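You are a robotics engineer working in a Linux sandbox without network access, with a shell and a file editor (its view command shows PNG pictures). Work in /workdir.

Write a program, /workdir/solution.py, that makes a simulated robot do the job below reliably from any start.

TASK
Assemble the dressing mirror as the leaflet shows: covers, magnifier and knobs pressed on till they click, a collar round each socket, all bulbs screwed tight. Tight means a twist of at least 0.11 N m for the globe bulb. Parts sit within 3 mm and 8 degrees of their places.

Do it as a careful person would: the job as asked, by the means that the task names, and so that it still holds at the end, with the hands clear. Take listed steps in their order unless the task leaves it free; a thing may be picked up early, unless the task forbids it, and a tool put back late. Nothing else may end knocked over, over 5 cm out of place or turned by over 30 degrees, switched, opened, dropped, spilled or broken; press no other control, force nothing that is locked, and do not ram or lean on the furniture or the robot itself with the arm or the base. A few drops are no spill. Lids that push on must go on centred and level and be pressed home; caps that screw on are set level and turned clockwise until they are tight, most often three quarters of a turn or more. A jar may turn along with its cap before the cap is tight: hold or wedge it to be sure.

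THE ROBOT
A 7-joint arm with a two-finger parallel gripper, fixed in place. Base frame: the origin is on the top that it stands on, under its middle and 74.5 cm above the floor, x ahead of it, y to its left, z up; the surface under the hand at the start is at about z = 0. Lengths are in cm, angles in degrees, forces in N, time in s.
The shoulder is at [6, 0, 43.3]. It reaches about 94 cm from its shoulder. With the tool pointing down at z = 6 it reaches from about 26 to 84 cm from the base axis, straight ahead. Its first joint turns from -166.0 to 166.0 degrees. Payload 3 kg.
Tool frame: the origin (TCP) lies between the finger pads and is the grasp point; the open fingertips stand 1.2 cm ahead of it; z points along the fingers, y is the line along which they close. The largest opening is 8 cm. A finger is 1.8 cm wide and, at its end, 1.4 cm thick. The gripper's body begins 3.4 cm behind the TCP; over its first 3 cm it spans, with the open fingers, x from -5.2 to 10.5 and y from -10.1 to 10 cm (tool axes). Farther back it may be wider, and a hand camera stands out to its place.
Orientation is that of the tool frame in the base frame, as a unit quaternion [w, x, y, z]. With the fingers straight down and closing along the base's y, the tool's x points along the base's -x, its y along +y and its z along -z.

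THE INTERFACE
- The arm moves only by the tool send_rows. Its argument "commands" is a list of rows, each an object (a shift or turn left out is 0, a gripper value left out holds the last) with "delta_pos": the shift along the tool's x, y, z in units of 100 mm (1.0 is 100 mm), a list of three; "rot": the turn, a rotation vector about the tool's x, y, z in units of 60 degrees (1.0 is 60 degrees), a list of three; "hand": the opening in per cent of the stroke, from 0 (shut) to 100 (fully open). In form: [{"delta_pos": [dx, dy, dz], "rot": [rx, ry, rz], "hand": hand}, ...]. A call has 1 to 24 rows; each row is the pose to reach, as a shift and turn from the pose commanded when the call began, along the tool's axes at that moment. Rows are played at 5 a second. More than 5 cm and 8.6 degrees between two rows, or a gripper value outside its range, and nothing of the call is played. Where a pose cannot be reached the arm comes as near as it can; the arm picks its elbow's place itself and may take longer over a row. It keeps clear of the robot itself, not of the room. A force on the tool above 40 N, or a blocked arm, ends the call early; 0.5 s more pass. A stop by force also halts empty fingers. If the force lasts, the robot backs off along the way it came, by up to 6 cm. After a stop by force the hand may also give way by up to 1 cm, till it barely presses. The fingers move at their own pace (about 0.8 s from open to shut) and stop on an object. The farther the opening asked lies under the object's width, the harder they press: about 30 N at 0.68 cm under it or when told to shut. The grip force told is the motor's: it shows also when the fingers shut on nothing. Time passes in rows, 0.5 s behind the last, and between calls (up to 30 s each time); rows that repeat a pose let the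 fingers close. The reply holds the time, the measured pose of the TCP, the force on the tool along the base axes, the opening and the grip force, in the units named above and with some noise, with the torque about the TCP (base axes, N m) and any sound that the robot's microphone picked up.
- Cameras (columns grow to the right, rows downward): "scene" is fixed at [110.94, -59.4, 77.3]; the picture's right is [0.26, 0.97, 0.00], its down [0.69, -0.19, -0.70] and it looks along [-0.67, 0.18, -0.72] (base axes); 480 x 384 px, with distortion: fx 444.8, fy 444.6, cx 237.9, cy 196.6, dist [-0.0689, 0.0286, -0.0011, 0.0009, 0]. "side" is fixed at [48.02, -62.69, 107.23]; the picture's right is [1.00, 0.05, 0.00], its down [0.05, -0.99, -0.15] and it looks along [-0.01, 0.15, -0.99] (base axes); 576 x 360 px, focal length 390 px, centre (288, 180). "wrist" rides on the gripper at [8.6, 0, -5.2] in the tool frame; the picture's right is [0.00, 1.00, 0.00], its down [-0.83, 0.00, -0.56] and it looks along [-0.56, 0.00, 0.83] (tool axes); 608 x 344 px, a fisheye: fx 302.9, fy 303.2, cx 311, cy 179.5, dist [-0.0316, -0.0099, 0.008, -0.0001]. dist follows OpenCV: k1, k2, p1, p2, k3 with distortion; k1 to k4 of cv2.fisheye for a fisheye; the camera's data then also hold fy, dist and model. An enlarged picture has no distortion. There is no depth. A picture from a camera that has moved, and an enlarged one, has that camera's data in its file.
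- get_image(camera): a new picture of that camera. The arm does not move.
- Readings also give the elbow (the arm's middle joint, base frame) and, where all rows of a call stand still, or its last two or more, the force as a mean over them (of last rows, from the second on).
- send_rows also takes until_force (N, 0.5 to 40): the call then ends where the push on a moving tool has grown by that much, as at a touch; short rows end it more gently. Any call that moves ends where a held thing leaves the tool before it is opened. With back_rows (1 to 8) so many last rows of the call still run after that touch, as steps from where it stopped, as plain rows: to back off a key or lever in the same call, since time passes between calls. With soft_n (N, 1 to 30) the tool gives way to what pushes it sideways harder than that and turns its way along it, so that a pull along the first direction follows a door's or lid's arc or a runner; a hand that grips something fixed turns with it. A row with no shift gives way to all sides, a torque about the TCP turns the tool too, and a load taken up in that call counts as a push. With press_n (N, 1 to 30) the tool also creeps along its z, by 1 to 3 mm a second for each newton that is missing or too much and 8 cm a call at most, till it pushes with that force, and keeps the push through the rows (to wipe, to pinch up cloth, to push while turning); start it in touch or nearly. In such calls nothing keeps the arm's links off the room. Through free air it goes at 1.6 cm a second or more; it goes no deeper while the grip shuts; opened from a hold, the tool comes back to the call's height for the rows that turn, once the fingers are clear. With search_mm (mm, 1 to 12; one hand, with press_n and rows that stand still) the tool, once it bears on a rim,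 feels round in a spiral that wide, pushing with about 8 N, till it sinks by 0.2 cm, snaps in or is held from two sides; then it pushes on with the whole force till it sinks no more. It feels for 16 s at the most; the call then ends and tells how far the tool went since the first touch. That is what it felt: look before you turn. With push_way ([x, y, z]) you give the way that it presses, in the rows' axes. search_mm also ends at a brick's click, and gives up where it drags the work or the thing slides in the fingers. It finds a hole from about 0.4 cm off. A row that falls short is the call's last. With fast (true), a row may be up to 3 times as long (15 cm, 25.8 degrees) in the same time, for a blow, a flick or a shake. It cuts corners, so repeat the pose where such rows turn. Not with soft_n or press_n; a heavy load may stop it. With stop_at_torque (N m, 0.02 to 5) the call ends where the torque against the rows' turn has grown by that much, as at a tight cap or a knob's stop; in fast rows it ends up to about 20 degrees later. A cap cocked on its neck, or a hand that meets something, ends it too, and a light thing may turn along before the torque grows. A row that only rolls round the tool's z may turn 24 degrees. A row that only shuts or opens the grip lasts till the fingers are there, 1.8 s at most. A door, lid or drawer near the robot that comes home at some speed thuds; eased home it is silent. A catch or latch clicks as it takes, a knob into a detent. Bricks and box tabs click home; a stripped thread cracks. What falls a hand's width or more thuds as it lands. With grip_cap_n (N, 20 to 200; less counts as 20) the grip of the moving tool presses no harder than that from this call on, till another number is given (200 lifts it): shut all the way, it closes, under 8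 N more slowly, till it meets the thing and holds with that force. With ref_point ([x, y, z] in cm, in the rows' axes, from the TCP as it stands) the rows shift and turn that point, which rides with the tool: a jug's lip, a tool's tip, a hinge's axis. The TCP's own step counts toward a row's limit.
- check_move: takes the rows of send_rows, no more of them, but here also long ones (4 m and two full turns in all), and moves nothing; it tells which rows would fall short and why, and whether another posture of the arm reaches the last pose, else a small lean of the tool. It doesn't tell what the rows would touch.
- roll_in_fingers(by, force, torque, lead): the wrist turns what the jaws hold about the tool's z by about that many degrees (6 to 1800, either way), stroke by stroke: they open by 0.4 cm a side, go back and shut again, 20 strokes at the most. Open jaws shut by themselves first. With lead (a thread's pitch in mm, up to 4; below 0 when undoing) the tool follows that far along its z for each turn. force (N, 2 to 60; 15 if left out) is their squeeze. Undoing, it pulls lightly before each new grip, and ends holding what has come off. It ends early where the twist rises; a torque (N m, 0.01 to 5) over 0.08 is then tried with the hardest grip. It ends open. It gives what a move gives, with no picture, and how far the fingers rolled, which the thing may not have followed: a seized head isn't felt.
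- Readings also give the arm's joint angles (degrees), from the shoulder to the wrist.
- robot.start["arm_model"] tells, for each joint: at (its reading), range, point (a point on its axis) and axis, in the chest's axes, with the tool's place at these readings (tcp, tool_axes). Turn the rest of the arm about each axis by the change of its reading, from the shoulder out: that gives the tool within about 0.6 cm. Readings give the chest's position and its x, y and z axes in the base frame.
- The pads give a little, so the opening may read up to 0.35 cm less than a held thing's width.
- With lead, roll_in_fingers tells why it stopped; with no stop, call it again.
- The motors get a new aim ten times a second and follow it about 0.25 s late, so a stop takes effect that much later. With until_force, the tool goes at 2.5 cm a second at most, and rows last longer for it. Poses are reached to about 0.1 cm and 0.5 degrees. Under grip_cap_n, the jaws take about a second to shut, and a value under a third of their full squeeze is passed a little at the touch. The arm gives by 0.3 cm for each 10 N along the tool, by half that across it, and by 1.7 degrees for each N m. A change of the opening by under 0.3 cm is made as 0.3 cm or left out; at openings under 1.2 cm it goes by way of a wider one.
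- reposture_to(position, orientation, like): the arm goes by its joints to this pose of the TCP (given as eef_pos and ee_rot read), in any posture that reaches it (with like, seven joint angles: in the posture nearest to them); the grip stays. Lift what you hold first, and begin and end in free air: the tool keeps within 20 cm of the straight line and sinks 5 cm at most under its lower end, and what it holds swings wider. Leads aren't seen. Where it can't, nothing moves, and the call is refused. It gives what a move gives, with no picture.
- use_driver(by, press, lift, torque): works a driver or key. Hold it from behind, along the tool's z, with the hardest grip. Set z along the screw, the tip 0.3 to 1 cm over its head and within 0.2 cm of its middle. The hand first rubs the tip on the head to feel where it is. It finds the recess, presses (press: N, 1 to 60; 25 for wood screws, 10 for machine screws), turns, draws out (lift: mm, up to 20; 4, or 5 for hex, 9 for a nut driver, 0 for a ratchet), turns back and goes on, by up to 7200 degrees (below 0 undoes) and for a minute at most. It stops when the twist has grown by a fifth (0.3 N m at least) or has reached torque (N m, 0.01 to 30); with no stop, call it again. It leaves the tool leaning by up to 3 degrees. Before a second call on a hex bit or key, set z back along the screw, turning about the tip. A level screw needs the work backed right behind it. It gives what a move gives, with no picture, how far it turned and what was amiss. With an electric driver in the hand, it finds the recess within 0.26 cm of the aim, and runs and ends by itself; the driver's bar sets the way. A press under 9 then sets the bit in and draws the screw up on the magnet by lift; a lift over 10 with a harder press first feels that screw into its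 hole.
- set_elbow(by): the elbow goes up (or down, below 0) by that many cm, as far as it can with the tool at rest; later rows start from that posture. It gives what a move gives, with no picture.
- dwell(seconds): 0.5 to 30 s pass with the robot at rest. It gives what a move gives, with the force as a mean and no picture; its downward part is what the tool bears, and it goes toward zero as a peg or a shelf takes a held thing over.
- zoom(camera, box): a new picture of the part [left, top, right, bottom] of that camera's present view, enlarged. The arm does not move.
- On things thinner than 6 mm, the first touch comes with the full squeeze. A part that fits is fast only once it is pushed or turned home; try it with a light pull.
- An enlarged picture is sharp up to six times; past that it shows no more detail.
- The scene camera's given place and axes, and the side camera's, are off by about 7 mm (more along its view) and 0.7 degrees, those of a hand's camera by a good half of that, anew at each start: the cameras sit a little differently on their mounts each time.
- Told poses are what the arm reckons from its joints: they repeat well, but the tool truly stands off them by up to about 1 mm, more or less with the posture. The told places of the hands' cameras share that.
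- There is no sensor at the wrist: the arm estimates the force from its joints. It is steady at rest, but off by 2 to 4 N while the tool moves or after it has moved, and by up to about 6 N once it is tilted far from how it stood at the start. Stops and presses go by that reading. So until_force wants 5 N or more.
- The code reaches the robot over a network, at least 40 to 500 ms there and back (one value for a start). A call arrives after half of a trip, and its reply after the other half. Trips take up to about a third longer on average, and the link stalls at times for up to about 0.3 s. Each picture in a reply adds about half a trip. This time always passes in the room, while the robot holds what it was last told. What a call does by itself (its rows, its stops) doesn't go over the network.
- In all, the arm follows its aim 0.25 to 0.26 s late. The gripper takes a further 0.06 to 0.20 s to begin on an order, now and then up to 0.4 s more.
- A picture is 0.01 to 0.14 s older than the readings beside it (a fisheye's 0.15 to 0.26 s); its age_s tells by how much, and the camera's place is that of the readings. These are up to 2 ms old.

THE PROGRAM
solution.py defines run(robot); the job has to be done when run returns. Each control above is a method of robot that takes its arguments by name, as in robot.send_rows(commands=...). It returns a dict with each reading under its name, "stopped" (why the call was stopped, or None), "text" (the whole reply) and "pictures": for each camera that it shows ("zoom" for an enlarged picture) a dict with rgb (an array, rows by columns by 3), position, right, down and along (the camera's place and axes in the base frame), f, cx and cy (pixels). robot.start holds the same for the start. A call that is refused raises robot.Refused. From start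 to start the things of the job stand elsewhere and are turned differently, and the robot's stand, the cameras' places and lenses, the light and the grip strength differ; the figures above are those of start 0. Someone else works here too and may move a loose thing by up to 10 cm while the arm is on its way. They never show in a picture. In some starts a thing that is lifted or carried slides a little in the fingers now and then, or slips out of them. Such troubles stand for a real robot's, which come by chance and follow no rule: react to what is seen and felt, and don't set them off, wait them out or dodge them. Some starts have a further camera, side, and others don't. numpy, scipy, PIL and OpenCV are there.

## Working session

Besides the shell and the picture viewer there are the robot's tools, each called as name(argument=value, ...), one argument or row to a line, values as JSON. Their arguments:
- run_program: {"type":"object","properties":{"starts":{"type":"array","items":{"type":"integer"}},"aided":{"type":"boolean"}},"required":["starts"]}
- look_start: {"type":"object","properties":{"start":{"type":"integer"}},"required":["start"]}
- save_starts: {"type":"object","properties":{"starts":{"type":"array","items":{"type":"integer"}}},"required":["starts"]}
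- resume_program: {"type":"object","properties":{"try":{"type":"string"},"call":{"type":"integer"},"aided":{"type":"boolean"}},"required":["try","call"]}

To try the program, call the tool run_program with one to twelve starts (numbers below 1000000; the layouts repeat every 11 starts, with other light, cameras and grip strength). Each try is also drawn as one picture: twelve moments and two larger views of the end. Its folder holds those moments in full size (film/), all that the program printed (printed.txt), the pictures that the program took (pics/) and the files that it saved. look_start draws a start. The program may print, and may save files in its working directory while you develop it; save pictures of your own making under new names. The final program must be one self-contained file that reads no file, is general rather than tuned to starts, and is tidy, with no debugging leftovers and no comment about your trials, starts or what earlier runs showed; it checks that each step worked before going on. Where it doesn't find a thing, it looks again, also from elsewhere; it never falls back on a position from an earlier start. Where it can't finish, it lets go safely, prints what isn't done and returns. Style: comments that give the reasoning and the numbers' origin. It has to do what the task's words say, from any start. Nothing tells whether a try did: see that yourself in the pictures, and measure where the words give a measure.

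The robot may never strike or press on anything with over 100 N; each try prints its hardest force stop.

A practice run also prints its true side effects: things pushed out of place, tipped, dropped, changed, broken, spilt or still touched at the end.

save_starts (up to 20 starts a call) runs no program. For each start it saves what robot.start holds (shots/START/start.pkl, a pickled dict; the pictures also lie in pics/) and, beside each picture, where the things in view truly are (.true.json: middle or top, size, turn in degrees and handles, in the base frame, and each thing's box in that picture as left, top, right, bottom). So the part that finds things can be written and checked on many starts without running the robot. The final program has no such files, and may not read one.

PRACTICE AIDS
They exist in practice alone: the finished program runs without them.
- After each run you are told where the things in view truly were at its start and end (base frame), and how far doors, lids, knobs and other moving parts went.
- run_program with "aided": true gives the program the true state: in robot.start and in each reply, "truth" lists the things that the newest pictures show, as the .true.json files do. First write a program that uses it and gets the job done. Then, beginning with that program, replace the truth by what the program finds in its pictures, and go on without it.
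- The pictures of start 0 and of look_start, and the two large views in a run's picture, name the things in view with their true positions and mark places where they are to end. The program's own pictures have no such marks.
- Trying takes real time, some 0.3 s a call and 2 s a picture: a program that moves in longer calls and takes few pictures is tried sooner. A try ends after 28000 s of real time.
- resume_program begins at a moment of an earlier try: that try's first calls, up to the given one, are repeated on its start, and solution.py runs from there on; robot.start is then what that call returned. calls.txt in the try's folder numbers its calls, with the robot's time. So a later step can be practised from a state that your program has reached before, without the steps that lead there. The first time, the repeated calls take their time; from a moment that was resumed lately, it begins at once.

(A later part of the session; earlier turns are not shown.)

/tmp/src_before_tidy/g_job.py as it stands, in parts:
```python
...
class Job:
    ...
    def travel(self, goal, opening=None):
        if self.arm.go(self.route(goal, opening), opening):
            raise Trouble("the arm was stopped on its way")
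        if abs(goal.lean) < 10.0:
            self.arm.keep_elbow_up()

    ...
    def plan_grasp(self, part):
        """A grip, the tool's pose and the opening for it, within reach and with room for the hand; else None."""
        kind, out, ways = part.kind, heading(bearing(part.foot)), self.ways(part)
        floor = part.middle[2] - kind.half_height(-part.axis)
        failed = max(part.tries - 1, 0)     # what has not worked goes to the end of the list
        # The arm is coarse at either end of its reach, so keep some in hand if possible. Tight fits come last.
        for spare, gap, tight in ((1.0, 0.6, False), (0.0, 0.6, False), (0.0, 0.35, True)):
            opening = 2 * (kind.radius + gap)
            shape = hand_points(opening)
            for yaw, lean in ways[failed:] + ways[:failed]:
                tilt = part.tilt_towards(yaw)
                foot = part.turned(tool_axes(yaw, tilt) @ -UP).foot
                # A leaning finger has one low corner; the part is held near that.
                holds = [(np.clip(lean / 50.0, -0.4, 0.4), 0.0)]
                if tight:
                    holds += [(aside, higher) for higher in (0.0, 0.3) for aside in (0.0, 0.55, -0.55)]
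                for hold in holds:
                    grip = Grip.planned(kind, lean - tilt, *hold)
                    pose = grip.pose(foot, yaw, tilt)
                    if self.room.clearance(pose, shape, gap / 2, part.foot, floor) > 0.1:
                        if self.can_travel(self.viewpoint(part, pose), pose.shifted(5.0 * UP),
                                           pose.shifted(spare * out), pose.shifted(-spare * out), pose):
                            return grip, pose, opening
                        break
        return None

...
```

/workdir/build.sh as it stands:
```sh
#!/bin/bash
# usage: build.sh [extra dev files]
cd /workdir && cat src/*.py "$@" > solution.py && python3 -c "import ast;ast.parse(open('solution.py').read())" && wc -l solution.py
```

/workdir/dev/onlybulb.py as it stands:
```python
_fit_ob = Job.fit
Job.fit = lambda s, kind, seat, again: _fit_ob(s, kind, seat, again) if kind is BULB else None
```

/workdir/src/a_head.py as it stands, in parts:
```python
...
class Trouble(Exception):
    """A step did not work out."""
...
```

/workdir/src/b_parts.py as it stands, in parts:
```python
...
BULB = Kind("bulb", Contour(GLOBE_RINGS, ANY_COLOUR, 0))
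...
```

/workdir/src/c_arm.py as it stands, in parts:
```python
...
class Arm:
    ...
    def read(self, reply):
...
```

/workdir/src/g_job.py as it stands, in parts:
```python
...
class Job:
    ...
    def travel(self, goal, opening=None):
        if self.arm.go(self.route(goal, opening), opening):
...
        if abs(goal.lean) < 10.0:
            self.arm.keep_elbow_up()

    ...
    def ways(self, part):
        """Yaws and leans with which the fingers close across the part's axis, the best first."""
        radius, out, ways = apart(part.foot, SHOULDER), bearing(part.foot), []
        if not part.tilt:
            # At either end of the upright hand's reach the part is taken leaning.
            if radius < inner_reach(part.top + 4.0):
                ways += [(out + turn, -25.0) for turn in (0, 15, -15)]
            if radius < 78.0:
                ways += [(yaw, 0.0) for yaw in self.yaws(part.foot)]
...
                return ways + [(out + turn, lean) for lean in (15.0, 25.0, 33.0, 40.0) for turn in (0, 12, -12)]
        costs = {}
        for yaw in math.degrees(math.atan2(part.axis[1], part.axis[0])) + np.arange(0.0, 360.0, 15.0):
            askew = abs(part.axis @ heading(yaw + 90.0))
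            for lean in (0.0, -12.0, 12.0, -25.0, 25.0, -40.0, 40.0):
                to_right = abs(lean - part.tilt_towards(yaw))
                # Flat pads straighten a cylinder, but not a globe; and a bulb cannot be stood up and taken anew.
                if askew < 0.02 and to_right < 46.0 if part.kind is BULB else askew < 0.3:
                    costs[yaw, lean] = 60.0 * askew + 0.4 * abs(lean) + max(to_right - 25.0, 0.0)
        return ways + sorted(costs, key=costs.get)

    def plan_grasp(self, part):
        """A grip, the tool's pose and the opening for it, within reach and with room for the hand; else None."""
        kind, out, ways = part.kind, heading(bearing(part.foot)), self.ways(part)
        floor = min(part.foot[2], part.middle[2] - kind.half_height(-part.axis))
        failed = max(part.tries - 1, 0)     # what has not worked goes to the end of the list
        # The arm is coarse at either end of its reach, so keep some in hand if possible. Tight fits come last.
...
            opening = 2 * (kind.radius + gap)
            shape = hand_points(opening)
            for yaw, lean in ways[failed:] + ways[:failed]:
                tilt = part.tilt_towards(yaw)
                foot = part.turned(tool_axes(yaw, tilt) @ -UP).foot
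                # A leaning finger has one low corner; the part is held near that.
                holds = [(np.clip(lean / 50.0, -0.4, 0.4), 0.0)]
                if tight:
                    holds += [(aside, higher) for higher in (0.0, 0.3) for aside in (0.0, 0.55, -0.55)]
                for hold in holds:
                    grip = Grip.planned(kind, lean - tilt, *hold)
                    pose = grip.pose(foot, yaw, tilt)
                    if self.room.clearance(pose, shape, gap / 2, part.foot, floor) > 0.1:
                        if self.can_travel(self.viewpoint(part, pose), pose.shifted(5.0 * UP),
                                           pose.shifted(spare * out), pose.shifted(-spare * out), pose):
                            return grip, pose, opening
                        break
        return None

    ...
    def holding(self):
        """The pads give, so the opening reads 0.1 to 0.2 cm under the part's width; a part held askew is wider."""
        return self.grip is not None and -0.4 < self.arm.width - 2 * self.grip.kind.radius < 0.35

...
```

resume_program(
  try="025_start30",
  call=390,
)

```text
start 30: the program ran to its end; ended at 972 s after 133 calls; force stops 0; side effects: none; picture: runs/027_start30/film.png
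truly, at the start (base frame, cm): dressing mirror frame middle [38.6, -38.1, 2.3], turned -2.0 degrees; socket collar middle [3.5, -36.3, 1.6], turned 0.0 degrees; socket collar middle [11.0, -36.3, 1.6], turned 0.0 degrees; socket collar middle [18.5, -36.3, 1.6], turned 0.0 degrees; socket collar middle [3.5, -29.7, 1.6], turned 0.0 degrees; socket collar middle [11.0, -29.7, 1.6], turned 0.0 degrees; socket collar middle [18.5, -29.7, 1.6], turned 0.0 degrees; globe bulb middle [68.2, -48.7, 4.5], turned 3.0 degrees; globe bulb middle [78.2, -48.2, 4.5], turned 3.0 degrees; globe bulb middle [67.8, -40.7, 4.5], turned 3.0 degrees; globe bulb middle [77.8, -40.2, 4.5], turned 3.0 degrees; globe bulb middle [67.4, -32.7, 4.5], turned 3.0 degrees; globe bulb middle [77.4, -32.3, 4.5], turned 3.0 degrees; dimmer knob middle [2.0, -42.7, 1.6], turned 0.0 degrees; dimmer knob middle [7.5, -42.7, 1.6], turned 0.0 degrees; screw cover middle [4.0, -48.0, 1.4], turned 0.0 degrees
truly, at the end (base frame, cm): dressing mirror frame middle [38.5, -38.1, 2.3], turned -2.0 degrees; socket collar middle [28.0, -37.9, 3.6], turned 0.0 degrees; socket collar middle [49.2, -30.6, 3.6], turned 0.0 degrees; socket collar middle [48.8, -46.2, 3.6], turned 0.0 degrees; socket collar middle [28.1, -30.1, 3.6], turned 0.0 degrees; socket collar middle [27.8, -45.7, 3.6], turned 0.0 degrees; socket collar middle [48.9, -38.5, 3.6], turned 0.0 degrees; globe bulb middle [49.2, -30.6, 6.5], turned 42.0 degrees; globe bulb middle [78.2, -48.2, 4.5], turned 3.0 degrees; globe bulb middle [28.0, -37.8, 6.5], turned 4.0 degrees; globe bulb middle [49.0, -38.4, 6.5], turned 32.0 degrees; globe bulb middle [28.2, -30.0, 6.5], turned 5.0 degrees; globe bulb middle [27.8, -45.6, 6.5], turned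 27.0 degrees; dimmer knob middle [44.0, -46.9, 3.6], turned 1.0 degrees; dimmer knob middle [32.4, -46.5, 3.6], turned 0.0 degrees; screw cover middle [43.7, -29.6, 3.8], turned 0.0 degrees
here [-18.0, 33.0, -22.5, 120.0, 23.4, 31.2, 64.8]
25.0 ++---- - -----
33.0 ++++++ + -----
37.0 ++++++ + +----
40.0 ++++++ + ++---
44.0 ++++++ + +++--
over [-30.8, 56.4, -4.3, 71.8, 4.9, 51.9, -2.5]
25.0 ++---- - -----
33.0 ++++++ + -----
37.0 ++++++ + +----
40.0 ++++++ + ++---
44.0 ++++++ + +++--
0.0 '' '' dist 93.99 miss [-0.05  0.05 -0.07] [-32.2, 82.5, -3.2, 39.3, 6.4, 10.5, -3.1]
0.3 '' '' dist 94.26 miss [-0.01 -0.03  0.  ] [-32.4, 86.0, -3.5, 32.6, 6.1, 13.6, -2.6]
0.6 '' '' dist 94.54 miss [-0.14  0.13  0.06] [-32.9, 87.7, -2.4, 29.2, 3.6, 15.2, -1.2]
0.9 '' 'short' dist 94.81 miss [-0.32  0.15  0.61] [-33.1, 88.9, -2.2, 26.1, 3.2, 17.2, -1.0]
1.2 '' 'short' dist 95.09 miss [-0.46  0.29  0.99] [-33.6, 90.0, -0.7, 23.8, 0.5, 17.8, 0.1]
```

```bash
cd /workdir && python3 - <<'E'
p='src/g_job.py'; s=open(p).read()
old="""        for spare, gap, tight in ((1.0, 0.6, False), (0.0, 0.6, False), (0.0, 0.35, True)):"""
new="""        for spare, gap, tight in ((1.0, 0.6, False), (0.3, 0.6, False), (0.0, 0.6, False), (0.0, 0.35, True)):"""
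assert old in s or new in s
s=s.replace(old,new)
old="""            raise Trouble("the arm was stopped on its way")"""
new="""            slipped = self.grip and not self.holding()
            raise Trouble(f"the {self.grip.kind.name} has slipped out" if slipped else "the arm was stopped on its way")"""
if old in s: s=s.replace(old,new)
old="""            if part.kind is BULB:
                return ways + [(out"""
new="""            if part.kind is BULB:       # at more than 40 degrees the camera would meet the tray
                return ways + [(out"""
s=s.replace(old,new)
open(p,'w').write(s)
E
grep -n "0.7 \* abs\|floor = min\|slipped" src/g_job.py; awk 'length>120' src/*.py; ./build.sh dev/log.py dev/onlybulb.py
```

```text
17:            return cls(kind, vec(0.0, 0.0, 0.7 * abs(lean) / 40.0) - GLOBE_HEIGHT * up, lean)
46:        self.dropped = False        # whether anything has slipped out of the fingers yet
78:            slipped = self.grip and not self.holding()
79:            raise Trouble(f"the {self.grip.kind.name} has slipped out" if slipped else "the arm was stopped on its way")
301:        floor = min(part.foot[2], part.middle[2] - kind.half_height(-part.axis))
1485 solution.py
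```

run_program(
  starts=[30,19,8,6,7,9],
)

```text
start 30: the program ran to its end; ended at 716 s after 214 calls; force stops 0; side effects: none; picture: runs/028_start30/film.png
truly, at the start (base frame, cm): dressing mirror frame middle [38.6, -38.1, 2.3], turned -2.0 degrees; socket collar middle [3.5, -36.3, 1.6], turned 0.0 degrees; socket collar middle [11.0, -36.3, 1.6], turned 0.0 degrees; socket collar middle [18.5, -36.3, 1.6], turned 0.0 degrees; socket collar middle [3.5, -29.7, 1.6], turned 0.0 degrees; socket collar middle [11.0, -29.7, 1.6], turned 0.0 degrees; socket collar middle [18.5, -29.7, 1.6], turned 0.0 degrees; globe bulb middle [68.2, -48.7, 4.5], turned 3.0 degrees; globe bulb middle [78.2, -48.2, 4.5], turned 3.0 degrees; globe bulb middle [67.8, -40.7, 4.5], turned 3.0 degrees; globe bulb middle [77.8, -40.2, 4.5], turned 3.0 degrees; globe bulb middle [67.4, -32.7, 4.5], turned 3.0 degrees; globe bulb middle [77.4, -32.3, 4.5], turned 3.0 degrees; dimmer knob middle [2.0, -42.7, 1.6], turned 0.0 degrees; dimmer knob middle [7.5, -42.7, 1.6], turned 0.0 degrees; screw cover middle [4.0, -48.0, 1.4], turned 0.0 degrees
truly, at the end (base frame, cm): dressing mirror frame middle [38.4, -38.1, 2.3], turned -2.0 degrees; socket collar middle [3.5, -36.3, 1.6], turned 0.0 degrees; socket collar middle [11.0, -36.3, 1.6], turned 0.0 degrees; socket collar middle [18.5, -36.3, 1.6], turned 0.0 degrees; socket collar middle [3.5, -29.7, 1.6], turned 0.0 degrees; socket collar middle [11.0, -29.7, 1.6], turned 0.0 degrees; socket collar middle [18.5, -29.7, 1.6], turned 0.0 degrees; globe bulb middle [49.1, -30.6, 6.5], turned 42.0 degrees; globe bulb middle [48.6, -46.2, 6.5], turned 39.0 degrees; globe bulb middle [27.9,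 -37.8, 6.5], turned 4.0 degrees; globe bulb middle [48.9, -38.4, 6.5], turned 32.0 degrees; globe bulb middle [28.1, -30.0, 6.5], turned 4.0 degrees; globe bulb middle [27.6, -45.6, 6.5], turned 26.0 degrees; dimmer knob middle [2.0, -42.7, 1.6], turned 0.0 degrees; dimmer knob middle [7.5, -42.7, 1.6], turned 0.0 degrees; screw cover middle [4.0, -48.0, 1.4], turned 0.0 degrees
Not fitted: 2 x cover, 1 x magnifier, 2 x knob, 6 x collar
real 903

start 19: the program ran to its end; ended at 790 s after 215 calls; force stops 0; side effects: none; picture: runs/028_start19/film.png
truly, at the start (base frame, cm): dressing mirror frame middle [38.6, -38.1, 2.3], turned -2.0 degrees; socket collar middle [3.5, -36.3, 1.6], turned 0.0 degrees; socket collar middle [11.0, -36.3, 1.6], turned 0.0 degrees; socket collar middle [18.5, -36.3, 1.6], turned 0.0 degrees; socket collar middle [3.5, -29.7, 1.6], turned 0.0 degrees; socket collar middle [11.0, -29.7, 1.6], turned 0.0 degrees; socket collar middle [18.5, -29.7, 1.6], turned 0.0 degrees; globe bulb middle [68.2, -48.7, 4.5], turned 3.0 degrees; globe bulb middle [78.1, -48.3, 4.5], turned 3.0 degrees; globe bulb middle [67.8, -40.7, 4.5], turned 3.0 degrees; globe bulb middle [77.8, -40.3, 4.5], turned 3.0 degrees; globe bulb middle [67.4, -32.8, 4.5], turned 3.0 degrees; globe bulb middle [77.4, -32.3, 4.5], turned 3.0 degrees; dimmer knob middle [2.0, -42.7, 1.6], turned 0.0 degrees; dimmer knob middle [7.5, -42.7, 1.6], turned 0.0 degrees; screw cover middle [4.0, -48.0, 1.4], turned 0.0 degrees
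truly, at the end (base frame, cm): dressing mirror frame middle [38.6, -38.1, 2.3], turned -2.0 degrees; socket collar middle [3.5, -36.3, 1.6], turned 0.0 degrees; socket collar middle [11.0, -36.3, 1.6], turned 0.0 degrees; socket collar middle [18.5, -36.3, 1.6], turned 0.0 degrees; socket collar middle [3.5, -29.7, 1.6], turned 0.0 degrees; socket collar middle [11.0, -29.7, 1.6], turned 0.0 degrees; socket collar middle [18.5, -29.7, 1.6], turned 0.0 degrees; globe bulb middle [49.3, -30.7, 6.5], turned 42.0 degrees; globe bulb middle [48.8, -46.2, 6.5], turned 37.0 degrees; globe bulb middle [28.1, -37.7, 6.5], turned 4.0 degrees; globe bulb middle [49.0, -38.5, 6.5], turned 31.0 degrees; globe bulb middle [28.3, -29.9, 6.5], turned 3.0 degrees; globe bulb middle [27.8, -45.5, 6.5], turned 26.0 degrees; dimmer knob middle [2.0, -42.7, 1.6], turned 0.0 degrees; dimmer knob middle [7.5, -42.7, 1.6], turned 0.0 degrees; screw cover middle [4.0, -48.0, 1.4], turned 0.0 degrees
Not fitted: 2 x cover, 1 x magnifier, 2 x knob, 6 x collar
real 974

start 8: the program ran to its end; ended at 712 s after 214 calls; force stops 0; side effects: none; picture: runs/028_start8/film.png
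truly, at the start (base frame, cm): dressing mirror frame middle [38.6, -38.1, 2.3], turned -2.0 degrees; socket collar middle [3.5, -36.3, 1.6], turned 0.0 degrees; socket collar middle [11.0, -36.3, 1.6], turned 0.0 degrees; socket collar middle [18.5, -36.3, 1.6], turned 0.0 degrees; socket collar middle [3.5, -29.7, 1.6], turned 0.0 degrees; socket collar middle [11.0, -29.7, 1.6], turned 0.0 degrees; socket collar middle [18.5, -29.7, 1.6], turned 0.0 degrees; globe bulb middle [68.2, -48.7, 4.5], turned 3.0 degrees; globe bulb middle [78.1, -48.3, 4.5], turned 3.0 degrees; globe bulb middle [67.8, -40.7, 4.5], turned 3.0 degrees; globe bulb middle [77.8, -40.3, 4.5], turned 3.0 degrees; globe bulb middle [67.4, -32.8, 4.5], turned 3.0 degrees; globe bulb middle [77.4, -32.3, 4.5], turned 3.0 degrees; dimmer knob middle [2.0, -42.7, 1.6], turned 0.0 degrees; dimmer knob middle [7.5, -42.7, 1.6], turned 0.0 degrees; screw cover middle [4.0, -48.0, 1.4], turned 0.0 degrees
truly, at the end (base frame, cm): dressing mirror frame middle [38.6, -37.8, 2.3], turned -2.0 degrees; socket collar middle [3.5, -36.3, 1.6], turned 0.0 degrees; socket collar middle [11.0, -36.3, 1.6], turned 0.0 degrees; socket collar middle [18.5, -36.3, 1.6], turned 0.0 degrees; socket collar middle [3.5, -29.7, 1.6], turned 0.0 degrees; socket collar middle [11.0, -29.7, 1.6], turned 0.0 degrees; socket collar middle [18.5, -29.7, 1.6], turned 0.0 degrees; globe bulb middle [49.4, -30.4, 6.5], turned 42.0 degrees; globe bulb middle [48.9, -46.0, 6.5], turned 38.0 degrees; globe bulb middle [28.1, -37.5, 6.5], turned 6.0 degrees; globe bulb middle [49.1, -38.2, 6.5], turned 32.0 degrees; globe bulb middle [28.4, -29.7, 6.5], turned 4.0 degrees; globe bulb middle [27.9, -45.3, 6.5], turned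 27.0 degrees; dimmer knob middle [2.0, -42.7, 1.6], turned 0.0 degrees; dimmer knob middle [7.5, -42.7, 1.6], turned 0.0 degrees; screw cover middle [4.0, -48.0, 1.4], turned 0.0 degrees
Not fitted: 2 x cover, 1 x magnifier, 2 x knob, 6 x collar
real 899

start 6: the program ran to its end; ended at 750 s after 188 calls; force stops 0; side effects: none; picture: runs/028_start6/film.png
truly, at the start (base frame, cm): dressing mirror frame middle [44.6, -33.3, 2.3], turned 6.0 degrees; socket collar middle [8.5, -31.3, 1.6], turned 0.0 degrees; socket collar middle [16.0, -31.3, 1.6], turned 0.0 degrees; socket collar middle [23.5, -31.3, 1.6], turned 0.0 degrees; socket collar middle [8.5, -24.7, 1.6], turned 0.0 degrees; socket collar middle [16.0, -24.7, 1.6], turned 0.0 degrees; socket collar middle [23.5, -24.7, 1.6], turned 0.0 degrees; globe bulb middle [71.8, -43.7, 4.5], turned 12.0 degrees; globe bulb middle [81.6, -41.7, 4.5], turned 12.0 degrees; globe bulb middle [70.2, -35.8, 4.5], turned 12.0 degrees; globe bulb middle [80.0, -33.9, 4.5], turned 12.0 degrees; globe bulb middle [68.6, -28.0, 4.5], turned 12.0 degrees; globe bulb middle [78.4, -26.0, 4.5], turned 12.0 degrees; dimmer knob middle [7.0, -37.7, 1.6], turned 0.0 degrees; dimmer knob middle [12.5, -37.7, 1.6], turned 0.0 degrees; screw cover middle [9.0, -43.0, 1.4], turned 0.0 degrees
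truly, at the end (base frame, cm): dressing mirror frame middle [44.6, -33.2, 2.3], turned 6.0 degrees; socket collar middle [8.5, -31.3, 1.6], turned 0.0 degrees; socket collar middle [16.0, -31.3, 1.6], turned 0.0 degrees; socket collar middle [23.5, -31.3, 1.6], turned 0.0 degrees; socket collar middle [8.5, -24.7, 1.6], turned 0.0 degrees; socket collar middle [16.0, -24.7, 1.6], turned 0.0 degrees; socket collar middle [23.5, -24.7, 1.6], turned 0.0 degrees; globe bulb middle [54.3, -24.5, 6.5], turned 53.0 degrees; globe bulb middle [55.8, -40.0, 6.5], turned 44.0 degrees; globe bulb middle [34.1, -34.3, 6.5], turned 13.0 degrees; globe bulb middle [55.0, -32.2, 6.5], turned 44.0 degrees; globe bulb middle [33.4, -26.5, 6.5], turned 12.0 degrees; globe bulb middle [34.9, -42.0, 6.5], turned 13.0 degrees; dimmer knob middle [7.0, -37.7, 1.6], turned 0.0 degrees; dimmer knob middle [12.5, -37.7, 1.6], turned 0.0 degrees; screw cover middle [9.0, -43.0, 1.4], turned 0.0 degrees
Not fitted: 2 x cover, 1 x magnifier, 2 x knob, 6 x collar
real 921

start 7: the program ran to its end; ended at 758 s after 190 calls; force stops 0; side effects: none; picture: runs/028_start7/film.png
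truly, at the start (base frame, cm): dressing mirror frame middle [39.9, -39.6, 2.3], turned -8.0 degrees; socket collar middle [3.5, -36.3, 1.6], turned 0.0 degrees; socket collar middle [11.0, -36.3, 1.6], turned 0.0 degrees; socket collar middle [18.5, -36.3, 1.6], turned 0.0 degrees; socket collar middle [3.5, -29.7, 1.6], turned 0.0 degrees; socket collar middle [11.0, -29.7, 1.6], turned 0.0 degrees; socket collar middle [18.5, -29.7, 1.6], turned 0.0 degrees; globe bulb middle [66.2, -50.8, 4.5], turned 4.0 degrees; globe bulb middle [76.1, -50.0, 4.5], turned 4.0 degrees; globe bulb middle [65.6, -42.8, 4.5], turned 4.0 degrees; globe bulb middle [75.5, -42.1, 4.5], turned 4.0 degrees; globe bulb middle [65.0, -34.8, 4.5], turned 4.0 degrees; globe bulb middle [74.9, -34.1, 4.5], turned 4.0 degrees; dimmer knob middle [2.0, -42.7, 1.6], turned 0.0 degrees; dimmer knob middle [7.5, -42.7, 1.6], turned 0.0 degrees; screw cover middle [4.0, -48.0, 1.4], turned 0.0 degrees
truly, at the end (base frame, cm): dressing mirror frame middle [39.9, -39.7, 2.3], turned -9.0 degrees; socket collar middle [3.5, -36.3, 1.6], turned 0.0 degrees; socket collar middle [11.0, -36.3, 1.6], turned 0.0 degrees; socket collar middle [18.5, -36.3, 1.6], turned 0.0 degrees; socket collar middle [3.5, -29.7, 1.6], turned 0.0 degrees; socket collar middle [11.0, -29.7, 1.6], turned 0.0 degrees; socket collar middle [18.5, -29.7, 1.6], turned 0.0 degrees; globe bulb middle [51.4, -33.5, 6.5], turned 39.0 degrees; globe bulb middle [49.1, -48.9, 6.5], turned 34.0 degrees; globe bulb middle [29.5, -38.1, 6.5], turned 5.0 degrees; globe bulb middle [50.3, -41.2, 6.5], turned 30.0 degrees; globe bulb middle [30.7, -30.4, 6.5], turned 5.0 degrees; globe bulb middle [28.3, -45.8, 6.5], turned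 5.0 degrees; dimmer knob middle [2.0, -42.7, 1.6], turned 0.0 degrees; dimmer knob middle [7.5, -42.7, 1.6], turned 0.0 degrees; screw cover middle [4.0, -48.0, 1.4], turned 0.0 degrees
Not fitted: 2 x cover, 1 x magnifier, 2 x knob, 6 x collar
real 956

start 9: the program ran to its end; ended at 745 s after 188 calls; force stops 0; side effects: none; picture: runs/028_start9/film.png
truly, at the start (base frame, cm): dressing mirror frame middle [43.8, -31.1, 2.3], turned 4.0 degrees; socket collar middle [8.5, -31.3, 1.6], turned 0.0 degrees; socket collar middle [16.0, -31.3, 1.6], turned 0.0 degrees; socket collar middle [23.5, -31.3, 1.6], turned 0.0 degrees; socket collar middle [8.5, -24.7, 1.6], turned 0.0 degrees; socket collar middle [16.0, -24.7, 1.6], turned 0.0 degrees; socket collar middle [23.5, -24.7, 1.6], turned 0.0 degrees; globe bulb middle [68.2, -45.8, 4.5], turned -3.0 degrees; globe bulb middle [78.2, -46.4, 4.5], turned -3.0 degrees; globe bulb middle [68.7, -37.8, 4.5], turned -3.0 degrees; globe bulb middle [78.6, -38.4, 4.5], turned -3.0 degrees; globe bulb middle [69.1, -29.8, 4.5], turned -3.0 degrees; globe bulb middle [79.1, -30.5, 4.5], turned -3.0 degrees; dimmer knob middle [7.0, -37.7, 1.6], turned 0.0 degrees; dimmer knob middle [12.5, -37.7, 1.6], turned 0.0 degrees; screw cover middle [9.0, -43.0, 1.4], turned 0.0 degrees
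truly, at the end (base frame, cm): dressing mirror frame middle [43.8, -30.9, 2.3], turned 4.0 degrees; socket collar middle [8.5, -31.3, 1.6], turned 0.0 degrees; socket collar middle [16.0, -31.3, 1.6], turned 0.0 degrees; socket collar middle [23.5, -31.3, 1.6], turned 0.0 degrees; socket collar middle [8.5, -24.7, 1.6], turned 0.0 degrees; socket collar middle [16.0, -24.7, 1.6], turned 0.0 degrees; socket collar middle [23.5, -24.7, 1.6], turned 0.0 degrees; globe bulb middle [33.9, -39.4, 6.5], turned -3.0 degrees; globe bulb middle [54.8, -38.0, 6.5], turned 36.0 degrees; globe bulb middle [33.3, -31.7, 6.5], turned -2.0 degrees; globe bulb middle [54.3, -30.2, 6.5], turned 31.0 degrees; globe bulb middle [32.8, -23.9, 6.5], turned -3.0 degrees; globe bulb middle [53.7, -22.5, 6.5], turned 26.0 degrees; dimmer knob middle [7.0, -37.7, 1.6], turned 0.0 degrees; dimmer knob middle [12.5, -37.7, 1.6], turned 0.0 degrees; screw cover middle [9.0, -43.0, 1.4], turned 0.0 degrees
Not fitted: 2 x cover, 1 x magnifier, 2 x knob, 6 x collar
real 934
```

```bash
cd /workdir && for s in 30 19 8 6 7 9; do echo == $s; grep -v "check:" runs/028_start$s/log.txt | tail -17 | cut -c1-190 | grep -v "^.*adjust\|elbow y"; done
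```

```text
== 30
 599.0 #170 PLAN bulb r 86.8 lean 40 turn -32 grip 40 [3.25 0.   4.57] 5.7
 606.4 #172 close bulb [ 78.23 -48.33   0.8 ] 0.55 moved [ 0.05 -0.05  0.  ]
 606.4 #194 PLAN bulb r 86.9 lean 40 turn -32 grip 40 [3.25 0.   4.57] 5.7
 614.5 #196     send {'until_force': 7.0} p [ 77.86 -48.06   6.36] F [ 0.4 -1.2 -1.4] w 5.74 ff 0.1    
 615.9 #197     send {'grip_cap_n': 25} p [ 77.87 -48.07   6.38] F [ 0.2 -1.4 -1.4] w 4.31 ff 23.7    
 617.5 #198 held [ 3.25 -0.    4.56] joints [-33.  83.  -1.  50.   5.   8.  -4.]
 623.7 #203 grip [ 0.02 -0.01 -0.1   1.55 -0.14] [0.35 0.36] 
 626.5 #204 lined (10.5, -7.8, 2.8) turn 0 lean 40.0 seat pose [ 48.24 -46.23   8.38] off [0.05 0.02] joints [-99.  59.  46. 120.  -3.  -3. -72.]
 629.6 #205     send {'until_force': 6.0} p [ 48.25 -46.24   9.28] F [1.4 0.  1.1] w 4.29 ff 23.4  stopped in row 13: TOUCH  
 709.2 #208     roll {'by': np.float64(1568.5714285714278), 'force': 15, 'torque': 0.3, 'lead': 2.8000000000000003} p [ 48.67 -46.23   7.81] F [ 0.4  0.4 -1.5] w 6.58 ff 0.0  the twist at th
 713.4 #211     set_ {'by': 20} p [ 48.75 -46.24  16.11] F [ 0.4  1.6 -0.4] w 7.96 ff 0.1   SHORT 
 713.4 #213 seated bulb [ 0.01 -0.03  0.07] 0.68
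 715.6 #214 PRINT Not fitted: 2 x cover, 1 x magnifier, 2 x knob, 6 x collar
 715.6 #214 PRINT real 903
== 19
 657.1 #171 PLAN bulb r 86.8 lean 40 turn -32 grip 40 [3.25 0.   4.57] 5.7
 670.6 #173 close bulb [ 78.2  -48.21   0.8 ] 0.47 moved [ 0.01 -0.01  0.  ]
 670.6 #195 PLAN bulb r 86.8 lean 40 turn -32 grip 40 [3.25 0.   4.57] 5.7
 686.0 #197     send {'until_force': 7.0} p [ 77.83 -47.96   6.43] F [ 3.6 -0.2  0.1] w 5.69 ff 0.0    
 687.7 #198     send {'grip_cap_n': 25} p [ 77.84 -47.96   6.44] F [ 3.3 -0.5  0.1] w 4.3 ff 24.0    
 689.6 #199 held [3.29 0.   4.6 ] joints [-31.  82.  -4.  50.  12.   8.  -7.]
 697.1 #204 grip [-0.    0.02 -0.    0.6   0.33] [0.36 0.37] 
 700.5 #205 lined (10.5, -7.8, 2.8) turn 0 lean 40.0 seat pose [ 48.39 -46.15   8.44] off [-0.01 -0.03] joints [-98.  58.  47. 121.   8.  -3. -80.]
 703.9 #206     send {'until_force': 6.0} p [ 48.42 -46.14   9.36] F [ 2.5  0.3 -1. ] w 4.3 ff 23.9  stopped in row 13: TOUCH  
 781.1 #209     roll {'by': np.float64(1517.1428571428576), 'force': 15, 'torque': 0.3, 'lead': 2.8000000000000003} p [ 48.76 -46.25   7.98] F [0.4 1.  1. ] w 6.55 ff 0.1  the twist at the w
 786.1 #212     set_ {'by': 20} p [ 48.81 -46.12  16.16] F [ 1.3  0.6 -0.5] w 7.96 ff 0.0   SHORT 
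 786.1 #214 seated bulb [-0.02  0.02  0.08] 0.65
 789.5 #215 PRINT Not fitted: 2 x cover, 1 x magnifier, 2 x knob, 6 x collar
 789.5 #215 PRINT real 974
== 8
 587.7 #170 PLAN bulb r 86.7 lean 40 turn -32 grip 40 [3.25 0.   4.57] 5.7
 594.2 #172 close bulb [ 78.16 -48.27   0.8 ] 0.55 moved [ 0.07 -0.03  0.  ]
 594.2 #194 PLAN bulb r 86.8 lean 40 turn -32 grip 40 [3.25 0.   4.57] 5.7
 601.3 #196     send {'until_force': 7.0} p [ 77.76 -48.03   6.37] F [-0.4  1.  -1.7] w 5.7 ff 0.1    
 602.9 #197     send {'grip_cap_n': 25} p [ 77.79 -47.98   6.34] F [ 0.   0.7 -1.1] w 4.3 ff 27.1    
 604.5 #198 held [ 3.2  -0.    4.55] joints [-32.  82.  -2.  51.   5.   7.  -3.]
 610.5 #203 grip [-0.07  0.03  0.03  1.71  0.31] [0.34 0.35] 
 613.2 #204 lined (10.5, -7.8, 2.8) turn 0 lean 40.0 seat pose [ 48.34 -45.86   8.34] off [-0.01 -0.04] joints [-99.  59.  46. 121.  -4.  -4. -70.]
 616.3 #205     send {'until_force': 6.0} p [ 48.37 -45.94   9.25] F [-2.6 -0.9  0.4] w 4.3 ff 27.3  stopped in row 13: TOUCH  
 685.1 #208     roll {'by': np.float64(1517.1428571428576), 'force': 15, 'torque': 0.3, 'lead': 2.8000000000000003} p [ 48.83 -45.97   7.8 ] F [-1.   0.8 -0.4] w 6.53 ff 0.0    fingers rolle
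 706.7 #209     roll {'by': np.float64(295.71428571428595), 'force': 15, 'torque': 0.3, 'lead': 2.8000000000000003} p [ 48.82 -45.97   7.75] F [-0.7 -0.5  0.4] w 6.58 ff 0.1  the twist at th
 709.8 #213 seated bulb [ 0.03 -0.01  0.04] 0.63
 711.8 #214 PRINT Not fitted: 2 x cover, 1 x magnifier, 2 x knob, 6 x collar
 711.8 #214 PRINT real 899
== 6
 622.8 #156 PLAN bulb r 86.4 lean 40 turn -34 grip 40 [3.25 0.   4.57] 5.7
 627.1 #158 close bulb [ 81.65 -41.7    0.8 ] 0.48 moved [0.01 0.01 0.  ]
 627.1 #168 PLAN bulb r 86.4 lean 40 turn -34 grip 40 [3.25 0.   4.57] 5.7
 633.9 #170     send {'until_force': 7.0} p [ 81.27 -41.48   6.4 ] F [-0.5  2.1 -1.9] w 5.69 ff 0.2    
 635.3 #171     send {'grip_cap_n': 25} p [ 81.28 -41.48   6.42] F [-0.3  2.2 -2. ] w 4.34 ff 22.8    
 637.1 #172 held [ 3.28 -0.    4.59] joints [-27.  81.  -3.  53.  10.   6.  -6.]
 643.1 #177 grip [-0.07  0.02 -0.02  0.36  1.53] [0.36 0.37] 
 645.8 #178 lined (10.5, -7.8, 2.8) turn 0 lean 40.0 seat pose [ 55.32 -40.04   8.42] off [0.07 0.02] joints [-89.  59.  46. 119.   4.  -3. -75.]
 648.9 #179     send {'until_force': 6.0} p [ 55.32 -40.06   9.29] F [-0.1  2.  -1.8] w 4.32 ff 22.0  stopped in row 12: TOUCH  
 721.1 #182     roll {'by': np.float64(1581.4285714285725), 'force': 15, 'torque': 0.3, 'lead': 2.8000000000000003} p [ 55.78 -40.01   8.02] F [-0.3  0.7 -0.3] w 6.6 ff 0.0    fingers rolled
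 744.7 #183     roll {'by': np.float64(578.5714285714284), 'force': 15, 'torque': 0.3, 'lead': 2.8000000000000003} p [ 55.83 -40.02   8.01] F [ 0.4  0.9 -0.5] w 6.55 ff 0.1  the twist at the
 747.8 #187 seated bulb [ 0.03 -0.01  0.04] 0.63
 750.0 #188 PRINT Not fitted: 2 x cover, 1 x magnifier, 2 x knob, 6 x collar
 750.0 #188 PRINT real 921
== 7
 626.1 #157 PLAN bulb r 86.1 lean 40 turn -27 grip 40 [3.25 0.   4.57] 5.7
 632.2 #159 close bulb [ 76.16 -50.11   0.8 ] 0.49 moved [ 0.07 -0.04  0.  ]
 632.2 #169 PLAN bulb r 86.2 lean 40 turn -27 grip 40 [3.25 0.   4.57] 5.7
 640.9 #171     send {'until_force': 7.0} p [ 75.78 -49.84   6.37] F [-0.9  0.4 -1.3] w 5.78 ff 0.1    
 642.4 #172     send {'grip_cap_n': 25} p [ 75.77 -49.85   6.37] F [-0.9  0.3 -1.3] w 4.35 ff 23.4    
 644.1 #173 held [3.23 0.   4.56] joints [-33.  80.  -3.  54.  11.   6.  -7.]
 650.9 #178 grip [-0.1   0.05  0.21  2.12 -0.33] [0.34 0.35] 
 653.9 #179 lined (10.5, -7.8, 2.8) turn 0 lean 40.0 seat pose [ 48.62 -48.85   8.37] off [0.04 0.03] joints [-95.  59.  44. 117.   6.  -6. -72.]
 657.0 #180     send {'until_force': 6.0} p [ 48.63 -48.89   9.29] F [-1.4  0.  -3.6] w 4.32 ff 22.8  stopped in row 12: TOUCH  
 727.6 #183     roll {'by': np.float64(1620.0000000000007), 'force': 15, 'torque': 0.3, 'lead': 2.8000000000000003} p [ 49.07 -48.94   8.01] F [-0.6  0.5 -1.7] w 6.53 ff 0.0    fingers rolle
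 750.0 #184     roll {'by': np.float64(565.7142857142859), 'force': 15, 'torque': 0.3, 'lead': 2.8000000000000003} p [ 49.12 -48.95   7.96] F [-0.8 -0.1 -1.8] w 6.56 ff 0.1  the twist at the
 754.7 #189 seated bulb [ 0.04 -0.02  0.02] 0.64
 757.4 #190 PRINT Not fitted: 2 x cover, 1 x magnifier, 2 x knob, 6 x collar
 757.4 #190 PRINT real 956
== 9
 620.1 #159 PLAN bulb r 85.8 lean 33 turn -37 grip 33 [2.75 0.   4.81] 5.7
 624.2 #161 close bulb [ 78.19 -46.39   0.8 ] 0.56 moved [0.03 0.01 0.  ]
 624.2 #168 PLAN bulb r 85.8 lean 33 turn -37 grip 33 [2.75 0.   4.81] 5.7
 630.6 #170     send {'until_force': 7.0} p [ 77.98 -46.17   6.38] F [-1.1  2.   0.3] w 5.71 ff 0.0    
 632.0 #171     send {'grip_cap_n': 25} p [ 77.98 -46.17   6.38] F [-1.2  2.1  0.2] w 4.32 ff 25.3    
 633.6 #172 held [ 2.82 -0.    4.83] joints [-29.  79.  -5.  52.  11.  15.  -6.]
 639.6 #177 grip [ 0.03 -0.03  0.1  -0.78  0.36] [0.35 0.35] 
 642.2 #178 lined (10.5, -7.8, 2.8) turn 0 lean 33.0 seat pose [ 54.49 -38.     8.38] off [ 0.   -0.01] joints [-80.  51.  39. 122.  10.  -3. -71.]
 645.3 #179     send {'until_force': 6.0} p [ 54.53 -37.99   9.3 ] F [-1.7  2.4  0. ] w 4.32 ff 24.5  stopped in row 12: TOUCH  
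 716.2 #182     roll {'by': np.float64(1478.5714285714298), 'force': 15, 'torque': 0.3, 'lead': 2.8000000000000003} p [ 54.8  -38.     7.82] F [ 0.3  1.3 -0.4] w 6.55 ff 0.0    fingers rolle
 739.6 #183     roll {'by': np.float64(321.42857142857224), 'force': 15, 'torque': 0.3, 'lead': 2.8000000000000003} p [ 54.77 -38.03   7.77] F [ 0.1  2.2 -0.4] w 6.61 ff 0.0  the twist at th
 742.9 #187 seated bulb [ 0.07 -0.    0.06] 0.64
 745.0 #188 PRINT Not fitted: 2 x cover, 1 x magnifier, 2 x knob, 6 x collar
 745.0 #188 PRINT real 934
```

```bash
cd /workdir && cat src/d_cam.py src/e_see.py
```

```text
# ------------------------------------------------------------------------------------------ pictures

def project(picture, points):
    """Pixels (counted from the picture's corner) of base-frame points."""
    rel = np.asarray(points, float) - picture["position"]
    x, y, z = rel @ picture["right"], rel @ picture["down"], rel @ picture["along"]
    k = picture.get("dist")
    if picture.get("model") == "fisheye":
        radius = np.hypot(x, y) + 1e-9
        angle = np.minimum(np.arctan2(radius, z), 1.6)
        scale = angle * (1 + k[0] * angle ** 2 + k[1] * angle ** 4 + k[2] * angle ** 6 + k[3] * angle ** 8) / radius
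        a, b = x * scale, y * scale
    else:
        a, b = x / np.maximum(z, 1e-2), y / np.maximum(z, 1e-2)
        if k is not None:
            square = np.minimum(a * a + b * b, 1.0)
            scale = 1 + k[0] * square + k[1] * square ** 2 + k[4] * square ** 3
            a, b = (a * scale + 2 * k[2] * a * b + k[3] * (square + 2 * a * a),
                    b * scale + 2 * k[3] * a * b + k[2] * (square + 2 * b * b))
    return np.stack([picture["cx"] + picture["f"] * a, picture["cy"] + picture.get("fy", picture["f"]) * b], -1)


def in_view(picture, points):
    pixels = project(picture, points)
    return ((pixels > 0) & (pixels < picture["rgb"].shape[1::-1])).all(-1)


def camera_axes(picture):
    return np.stack([picture["right"], picture["down"], picture["along"]], 1)


def placed(picture, position, axes):
    return dict(picture, position=position, right=axes[:, 0], down=axes[:, 1], along=axes[:, 2])


def corrected(picture, error):
    """The picture with its camera shifted by error[:3] and turned by error[3:], in the camera's own axes."""
    axes = camera_axes(picture)
    turn = Rotation.from_rotvec(error[3:], degrees=True).as_matrix()
    return placed(picture, picture["position"] + axes @ error[:3], axes @ turn)


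def box_corners(low, high):
    return np.array([[x, y, z] for x in (low[0], high[0]) for y in (low[1], high[1]) for z in (low[2], high[2])])


def ball_corners(middle, radius):
    return middle + radius * np.vstack([np.eye(3), -np.eye(3), box_corners([-0.6] * 3, [0.6] * 3)])


class Eyes:
    """The hand camera. Its enlarged pictures are sharper than the plain ones and free of distortion."""

    def __init__(self, robot, arm):
        self.robot, self.arm = robot, arm
        self.lens = robot.start["pictures"]["wrist"]
        self.mount = arm.axes.T @ (self.lens["position"] - arm.point), arm.axes.T @ camera_axes(self.lens)
        self.error = np.zeros(6)        # how the camera truly sits, against what is told

    def view(self):
        """The camera's data for the plain picture that it would take now."""
        arm = self.arm
        return corrected(placed(self.lens, arm.point + arm.axes @ self.mount[0], arm.axes @ self.mount[1]), self.error)

    def told(self, points):
        """A picture that holds the points, as far as the camera sees them, with the camera's told place."""
        size = np.array(self.lens["rgb"].shape[1::-1])
        pixels = project(self.view(), points)
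        low = np.clip(pixels.min(0), 0, size - 30).astype(int)
        high = np.clip(pixels.max(0), low + 30, size).astype(int)
        return dict(self.robot.zoom(camera="wrist", box=[*low.tolist(), *high.tolist()])["pictures"]["zoom"])

    def look(self, points):
        return corrected(self.told(points), self.error)


# ------------------------------------------------------------------------------------------ outlines

FAINT = 0.1         # a step in the tint's logarithm that counts as half an edge; grain stays well under it

# A fit is the share of an outline that lies on clear edges. Blur, shadows and neighbours take away up to half of
# a true one, a coarse grid some more; wood grain and reflections make up about a fifth by chance.
CHANCE = 0.2
LIKELY = 0.28       # worth a closer look
SEEN = 0.33         # enough for a thing where it is expected
SURE = 0.41         # enough to measure by, or for a thing where none is expected


def outline(picture, contour, feet, axes, count):
    """For a turned shape at each of `feet`: `count` pixels round its outline, and the outward normals there."""
    heights, radii = np.array(contour.rings, np.float32).T
    middle, axes = heights.mean(), axes.astype(np.float32).reshape(-1, 1, 3)
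    rays = (feet[:, None] + middle * axes - picture["position"]).astype(np.float32)
    distance = np.linalg.norm(rays, axis=-1, keepdims=True)
    rays /= distance
    right = unit(np.cross(picture["down"].astype(np.float32), rays))
    turns = (np.arange(count, dtype=np.float32)[:, None] + 0.5) / count

    def extents(normals):
        along = (normals * axes).sum(-1, keepdims=True)
        return along, (heights - middle) * along + radii * np.sqrt(np.maximum(1 - along ** 2, 0))

    if contour.shows == "flanks":
        normals = unit(np.cross(axes, rays)) * np.sign(turns - 0.5)
        points = feet[:, None] + (heights[0] + 2 * turns % 1 * np.ptp(heights)) * axes + radii[0] * normals
    else:
        # Each outline point is where a plane through the camera touches the shape.
        square = np.cos(2 * np.pi * turns) * right + np.sin(2 * np.pi * turns) * np.cross(rays, right)
        normals = unit(square - rays * extents(square)[1].max(-1, keepdims=True) / distance)
        along, extent = extents(normals)
        ring = extent.argmax(-1)[..., None]
        points = feet[:, None] + heights[ring] * axes + radii[ring] * unit(normals - along * axes)
        if contour.shows == "tip":
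            normals = normals * (along < 0.0)
    return project(picture, points), unit(normals @ camera_axes(picture)[:, :2].astype(np.float32))


def edges(picture, tint, blur):
    """The tint's gradients, scaled so that a clear edge counts nearly 1 on its crest whatever its contrast."""
    known = picture.setdefault("edges", {})
    if (tint, blur) not in known:
        logs = np.log(picture["rgb"].astype(np.float32) + 5.0) @ np.array(tint, np.float32).T
        logs = cv2.GaussianBlur(logs, (0, 0), blur) * (blur * math.sqrt(2 * math.pi) / 8)
        steps = np.dstack([cv2.Sobel(logs, -1, 1, 0), cv2.Sobel(logs, -1, 0, 1)])
        reach = 2 * round(2 * blur) + 1
        crest = cv2.dilate(np.linalg.norm(steps, axis=2), np.ones((reach, reach), np.uint8))
        known[tint, blur] = steps / (crest[..., None] + FAINT)
    return known[tint, blur]


def match(picture, kind, feet, blur, axes=UP, count=48):
    """How well the kind's outlines lie on the picture's edges at each of `feet`, up to 1; `blur` is in cm."""
    scale = picture["f"] / max((feet.mean(0) - picture["position"]) @ picture["along"], 5.0)
    blur = max(round(2 * blur * scale) / 2, 1.0)
    total = 0.0
    for contour in kind.contours:
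        pixels, normals = outline(picture, contour, feet, axes, count)
        steps = cv2.remap(edges(picture, contour.tint, blur), (pixels - 0.5).astype(np.float32), None, cv2.INTER_LINEAR)
        dx, dy = np.split(steps, 2, axis=-1)
        nx, ny = normals[..., :1], normals[..., 1:]
        across, along = dx * nx + dy * ny, np.linalg.norm(dx * ny - dy * nx, axis=-1)
        across = -contour.sign * across[..., 0] if contour.sign else np.linalg.norm(across, axis=-1)
        total += (across - along).mean(1)
    return total / len(kind.contours)


def grid(middle, half, step, yaw=0.0):
    count = math.ceil(half / step - 1e-6)
    x, y = np.meshgrid(*[step * np.arange(-count, count + 1)] * 2)
    return middle + np.stack([x, y, np.zeros_like(x)], -1) @ rot("z", yaw).T


def fit_map(picture, kind, feet, blur, axis=UP):
    """`match` over a large grid, piece by piece and only where the picture shows something."""
    flat = feet.reshape(-1, 3)
    fits = np.zeros(len(flat), np.float32)
    shown = np.flatnonzero(in_view(picture, flat + kind.middle * axis))
    for first in range(0, len(shown), 6000):
        some = shown[first:first + 6000]
        fits[some] = match(picture, kind, flat[some], blur, axis, count=20)
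    return fits.reshape(feet.shape[:2])


def peaks(fits):
    return (fits == cv2.dilate(fits, np.ones((9, 9), np.uint8))) & (fits > CHANCE)


def locate(picture, kind, near, half):
    """The upright part of that kind that fits best within `half` of the foot `near`, at its height."""
    for step, blur in ((0.12, 0.1), (0.04, 0.04), (0.0125, 0.02)):
        feet = grid(near, half, step).reshape(-1, 3)
        fits = match(picture, kind, feet, blur)
        near, half = feet[fits.argmax()], 2 * step
    return Part(kind, near, float(fits.max()))


def candidates(picture, kind, feet):
    """The upright parts of that kind that the picture seems to show on a grid of feet 0.2 cm apart."""
    fits = fit_map(picture, kind, feet, 0.1)
    best = peaks(fits)
    parts = [locate(picture, kind, foot, 0.2) for foot in feet[best][np.argsort(-fits[best])[:10]]]
    return [part for part in parts if part.fit > LIKELY and right_colour(picture, part)]


def refine(pictures, kind, poses, spread, blur=0.05):
    """The numbers, within about `spread` of zero, whose `poses` (feet and axes) fit best, and that fit.

    Reflections make false optima, so the twelve best of each round breed the next. One picture tells depth only by
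    size, so a slight pull keeps near zero whatever it leaves open.
    """
    random, best = np.random.default_rng(0), np.zeros((1, len(spread)))
    for share, sharper in ((0.7, 1.0), (0.2, 0.8), (0.1, 0.6), (0.04, 0.5)):
        parents = np.resize(best, (4000, len(spread)))
        tries = np.vstack([best, parents + share * spread * random.normal(size=parents.shape)])
        feet, axes = poses(tries)
        fits = np.mean([match(picture, kind, feet, blur * sharper, axes) for picture in pictures], 0)
        order = np.argsort(0.02 * np.linalg.norm(tries / spread, axis=1) - fits)
        best = tries[order[:12]]
    return best[0], float(fits[order[0]])


def polish(pictures, shape, part, reach, turn, blur):
    """The part, shifted by up to about `reach` and turned by up to about `turn` (radians), as `shape` fits best."""
    def poses(values):
        axes = unit(part.axis + values[:, 3:] @ np.linalg.svd(part.axis[None])[2][1:])
        return part.middle + values[:, :3] - part.kind.middle * axes, axes

    values, fit = refine(pictures, shape, poses, vec(reach, reach, reach, turn, turn), blur)
    feet, axes = poses(values[None])
    return Part(part.kind, feet[0], fit, axes[0])


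def spread_axes(step):
    """Directions from straight up to level, about `step` degrees apart."""
    return [rot("z", way) @ rot("y", tilt) @ UP for tilt in range(0, 91, step)
            for way in np.linspace(0, 360, max(round(360 * math.sin(math.radians(tilt)) / step), 1), endpoint=False)]


def tumbled(picture, kind, ground):
    """The parts of that kind, in any attitude, that the picture seems to show over a grid of points 0.3 cm apart."""
    if kind is BULB:        # a globe looks the same in any attitude, but it may lie, lean or stand in the tray
        attitudes = [(UP, lift) for lift in (-0.5, 1.0, 2.5)]
    else:
        attitudes = [(axis, 0.0) for axis in spread_axes(30)]
    feet, fits = [], []
    for axis, lift in attitudes:
        feet.append(ground + (kind.half_height(axis) + lift) * UP - kind.middle * axis)
        fits.append(fit_map(picture, kind.silhouette, feet[-1], 0.15, axis))
    best, fits = np.argmax(fits, 0), np.max(fits, 0)
    return [Part(kind, feet[best[y, x]][y, x], float(fits[y, x]), attitudes[best[y, x]][0])
            for y, x in np.argwhere(peaks(fits))]


def measure(pictures, part):
    """Where a roughly known part lies, and how, from close pictures that were taken from different sides."""
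    kind = part.kind

    def best(shape, starts, *search):
        return best_of(polish(pictures, shape, start, *search) for start in starts)

    if kind is BULB:        # the globe gives the place, the screw cap the attitude
        globe = best(BULB, [best(BULB, [part.turned(UP)], 1.5, 0.01, 0.2)], 0.2, 0.01, 0.05)
        if abs(globe.foot[2] - BOARD_TOP) < 0.3:        # only one that stands in the tray is at this height
            return globe.turned(UP)
        part = best(BARE_BULB, [globe.turned(axis) for axis in spread_axes(45)], 0.1, 0.35, 0.1)
        part = best(BARE_BULB, [part], 0.1, 0.1, 0.05)
        return Part(BULB, part.foot, globe.fit, part.axis)
    part = best(kind.silhouette, [part] + [part.turned(axis) for axis in spread_axes(60)], 1.0, 0.35, 0.2)
    # Only the rounded rim tells which end of a lying part is its top.
    ends = [part, part.turned(-part.axis)]
    part = best(kind.silhouette, [end for end in ends if end.tilt < 115.0], 0.2, 0.2, 0.06)
    return part if part.tilt > 5.0 else part.turned(UP)


def measure_upright(pictures, kind, foot):
    """Like `measure`, for a part that stands at the height of `foot`. On the glass its outline includes its image."""
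    shape = kind.silhouette.on_glass() if foot[2] == GLASS_TOP else kind.silhouette
    for reach, blur in ((1.5, 0.1), (0.2, 0.06)):
        shift, fit = refine(pictures, shape, lambda shifts: (foot + shifts @ np.eye(2, 3), UP), vec(reach, reach), blur)
        foot = foot + (*shift, 0.0)
    return Part(kind, foot, fit)


def right_colour(picture, part):
    """Whether the top of a part is as it should be; collars and the magnifier are matched by colour anyway."""
    if part.kind in (COLLAR, MAGNIFIER):
        return True
    top = at_height(part.middle, part.top - 0.15)
    size = 2 * round(0.75 * picture["f"] / np.linalg.norm(top - picture["position"])) + 1
    patch = cv2.getRectSubPix(picture["rgb"], (size, size), project(picture, top).tolist()).reshape(-1, 3) + 5.0
    red, green, blue = np.median(patch, axis=0)
    # Wood, brass and cloth are over 0.5 from grey in log(red / blue); a camera's colour cast is about 0.1.
    # Chrome also glints with the lamps.
    return abs(math.log(red / blue)) < 0.4 and (part.kind is not COVER or patch[:, 1].max() > 1.3 * green + 40.0)


def hides(picture, one, other, share):
    """Whether the two parts' middles show nearer to each other than that share of their radii."""
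    first, second = (unit(part.middle - picture["position"]) for part in (one, other))
    gap = np.linalg.norm(first - second) * np.linalg.norm(one.foot - picture["position"])
    return gap < share * (one.kind.radius + other.kind.radius)
```

```bash
cd /workdir && ./build.sh && awk 'length>120' solution.py; grep -n -i "start [0-9]\|trial\|run [0-9]\|layout\|debug\|open(\|pickle\|truth\|TODO" solution.py; python3 -m pyflakes solution.py 2>&1 | head; md5sum solution.py
```

```text
1404 solution.py
python3.13: No module named pyflakes
6f74c065b20f261a18cb6d3fb0f253e2  solution.py
```

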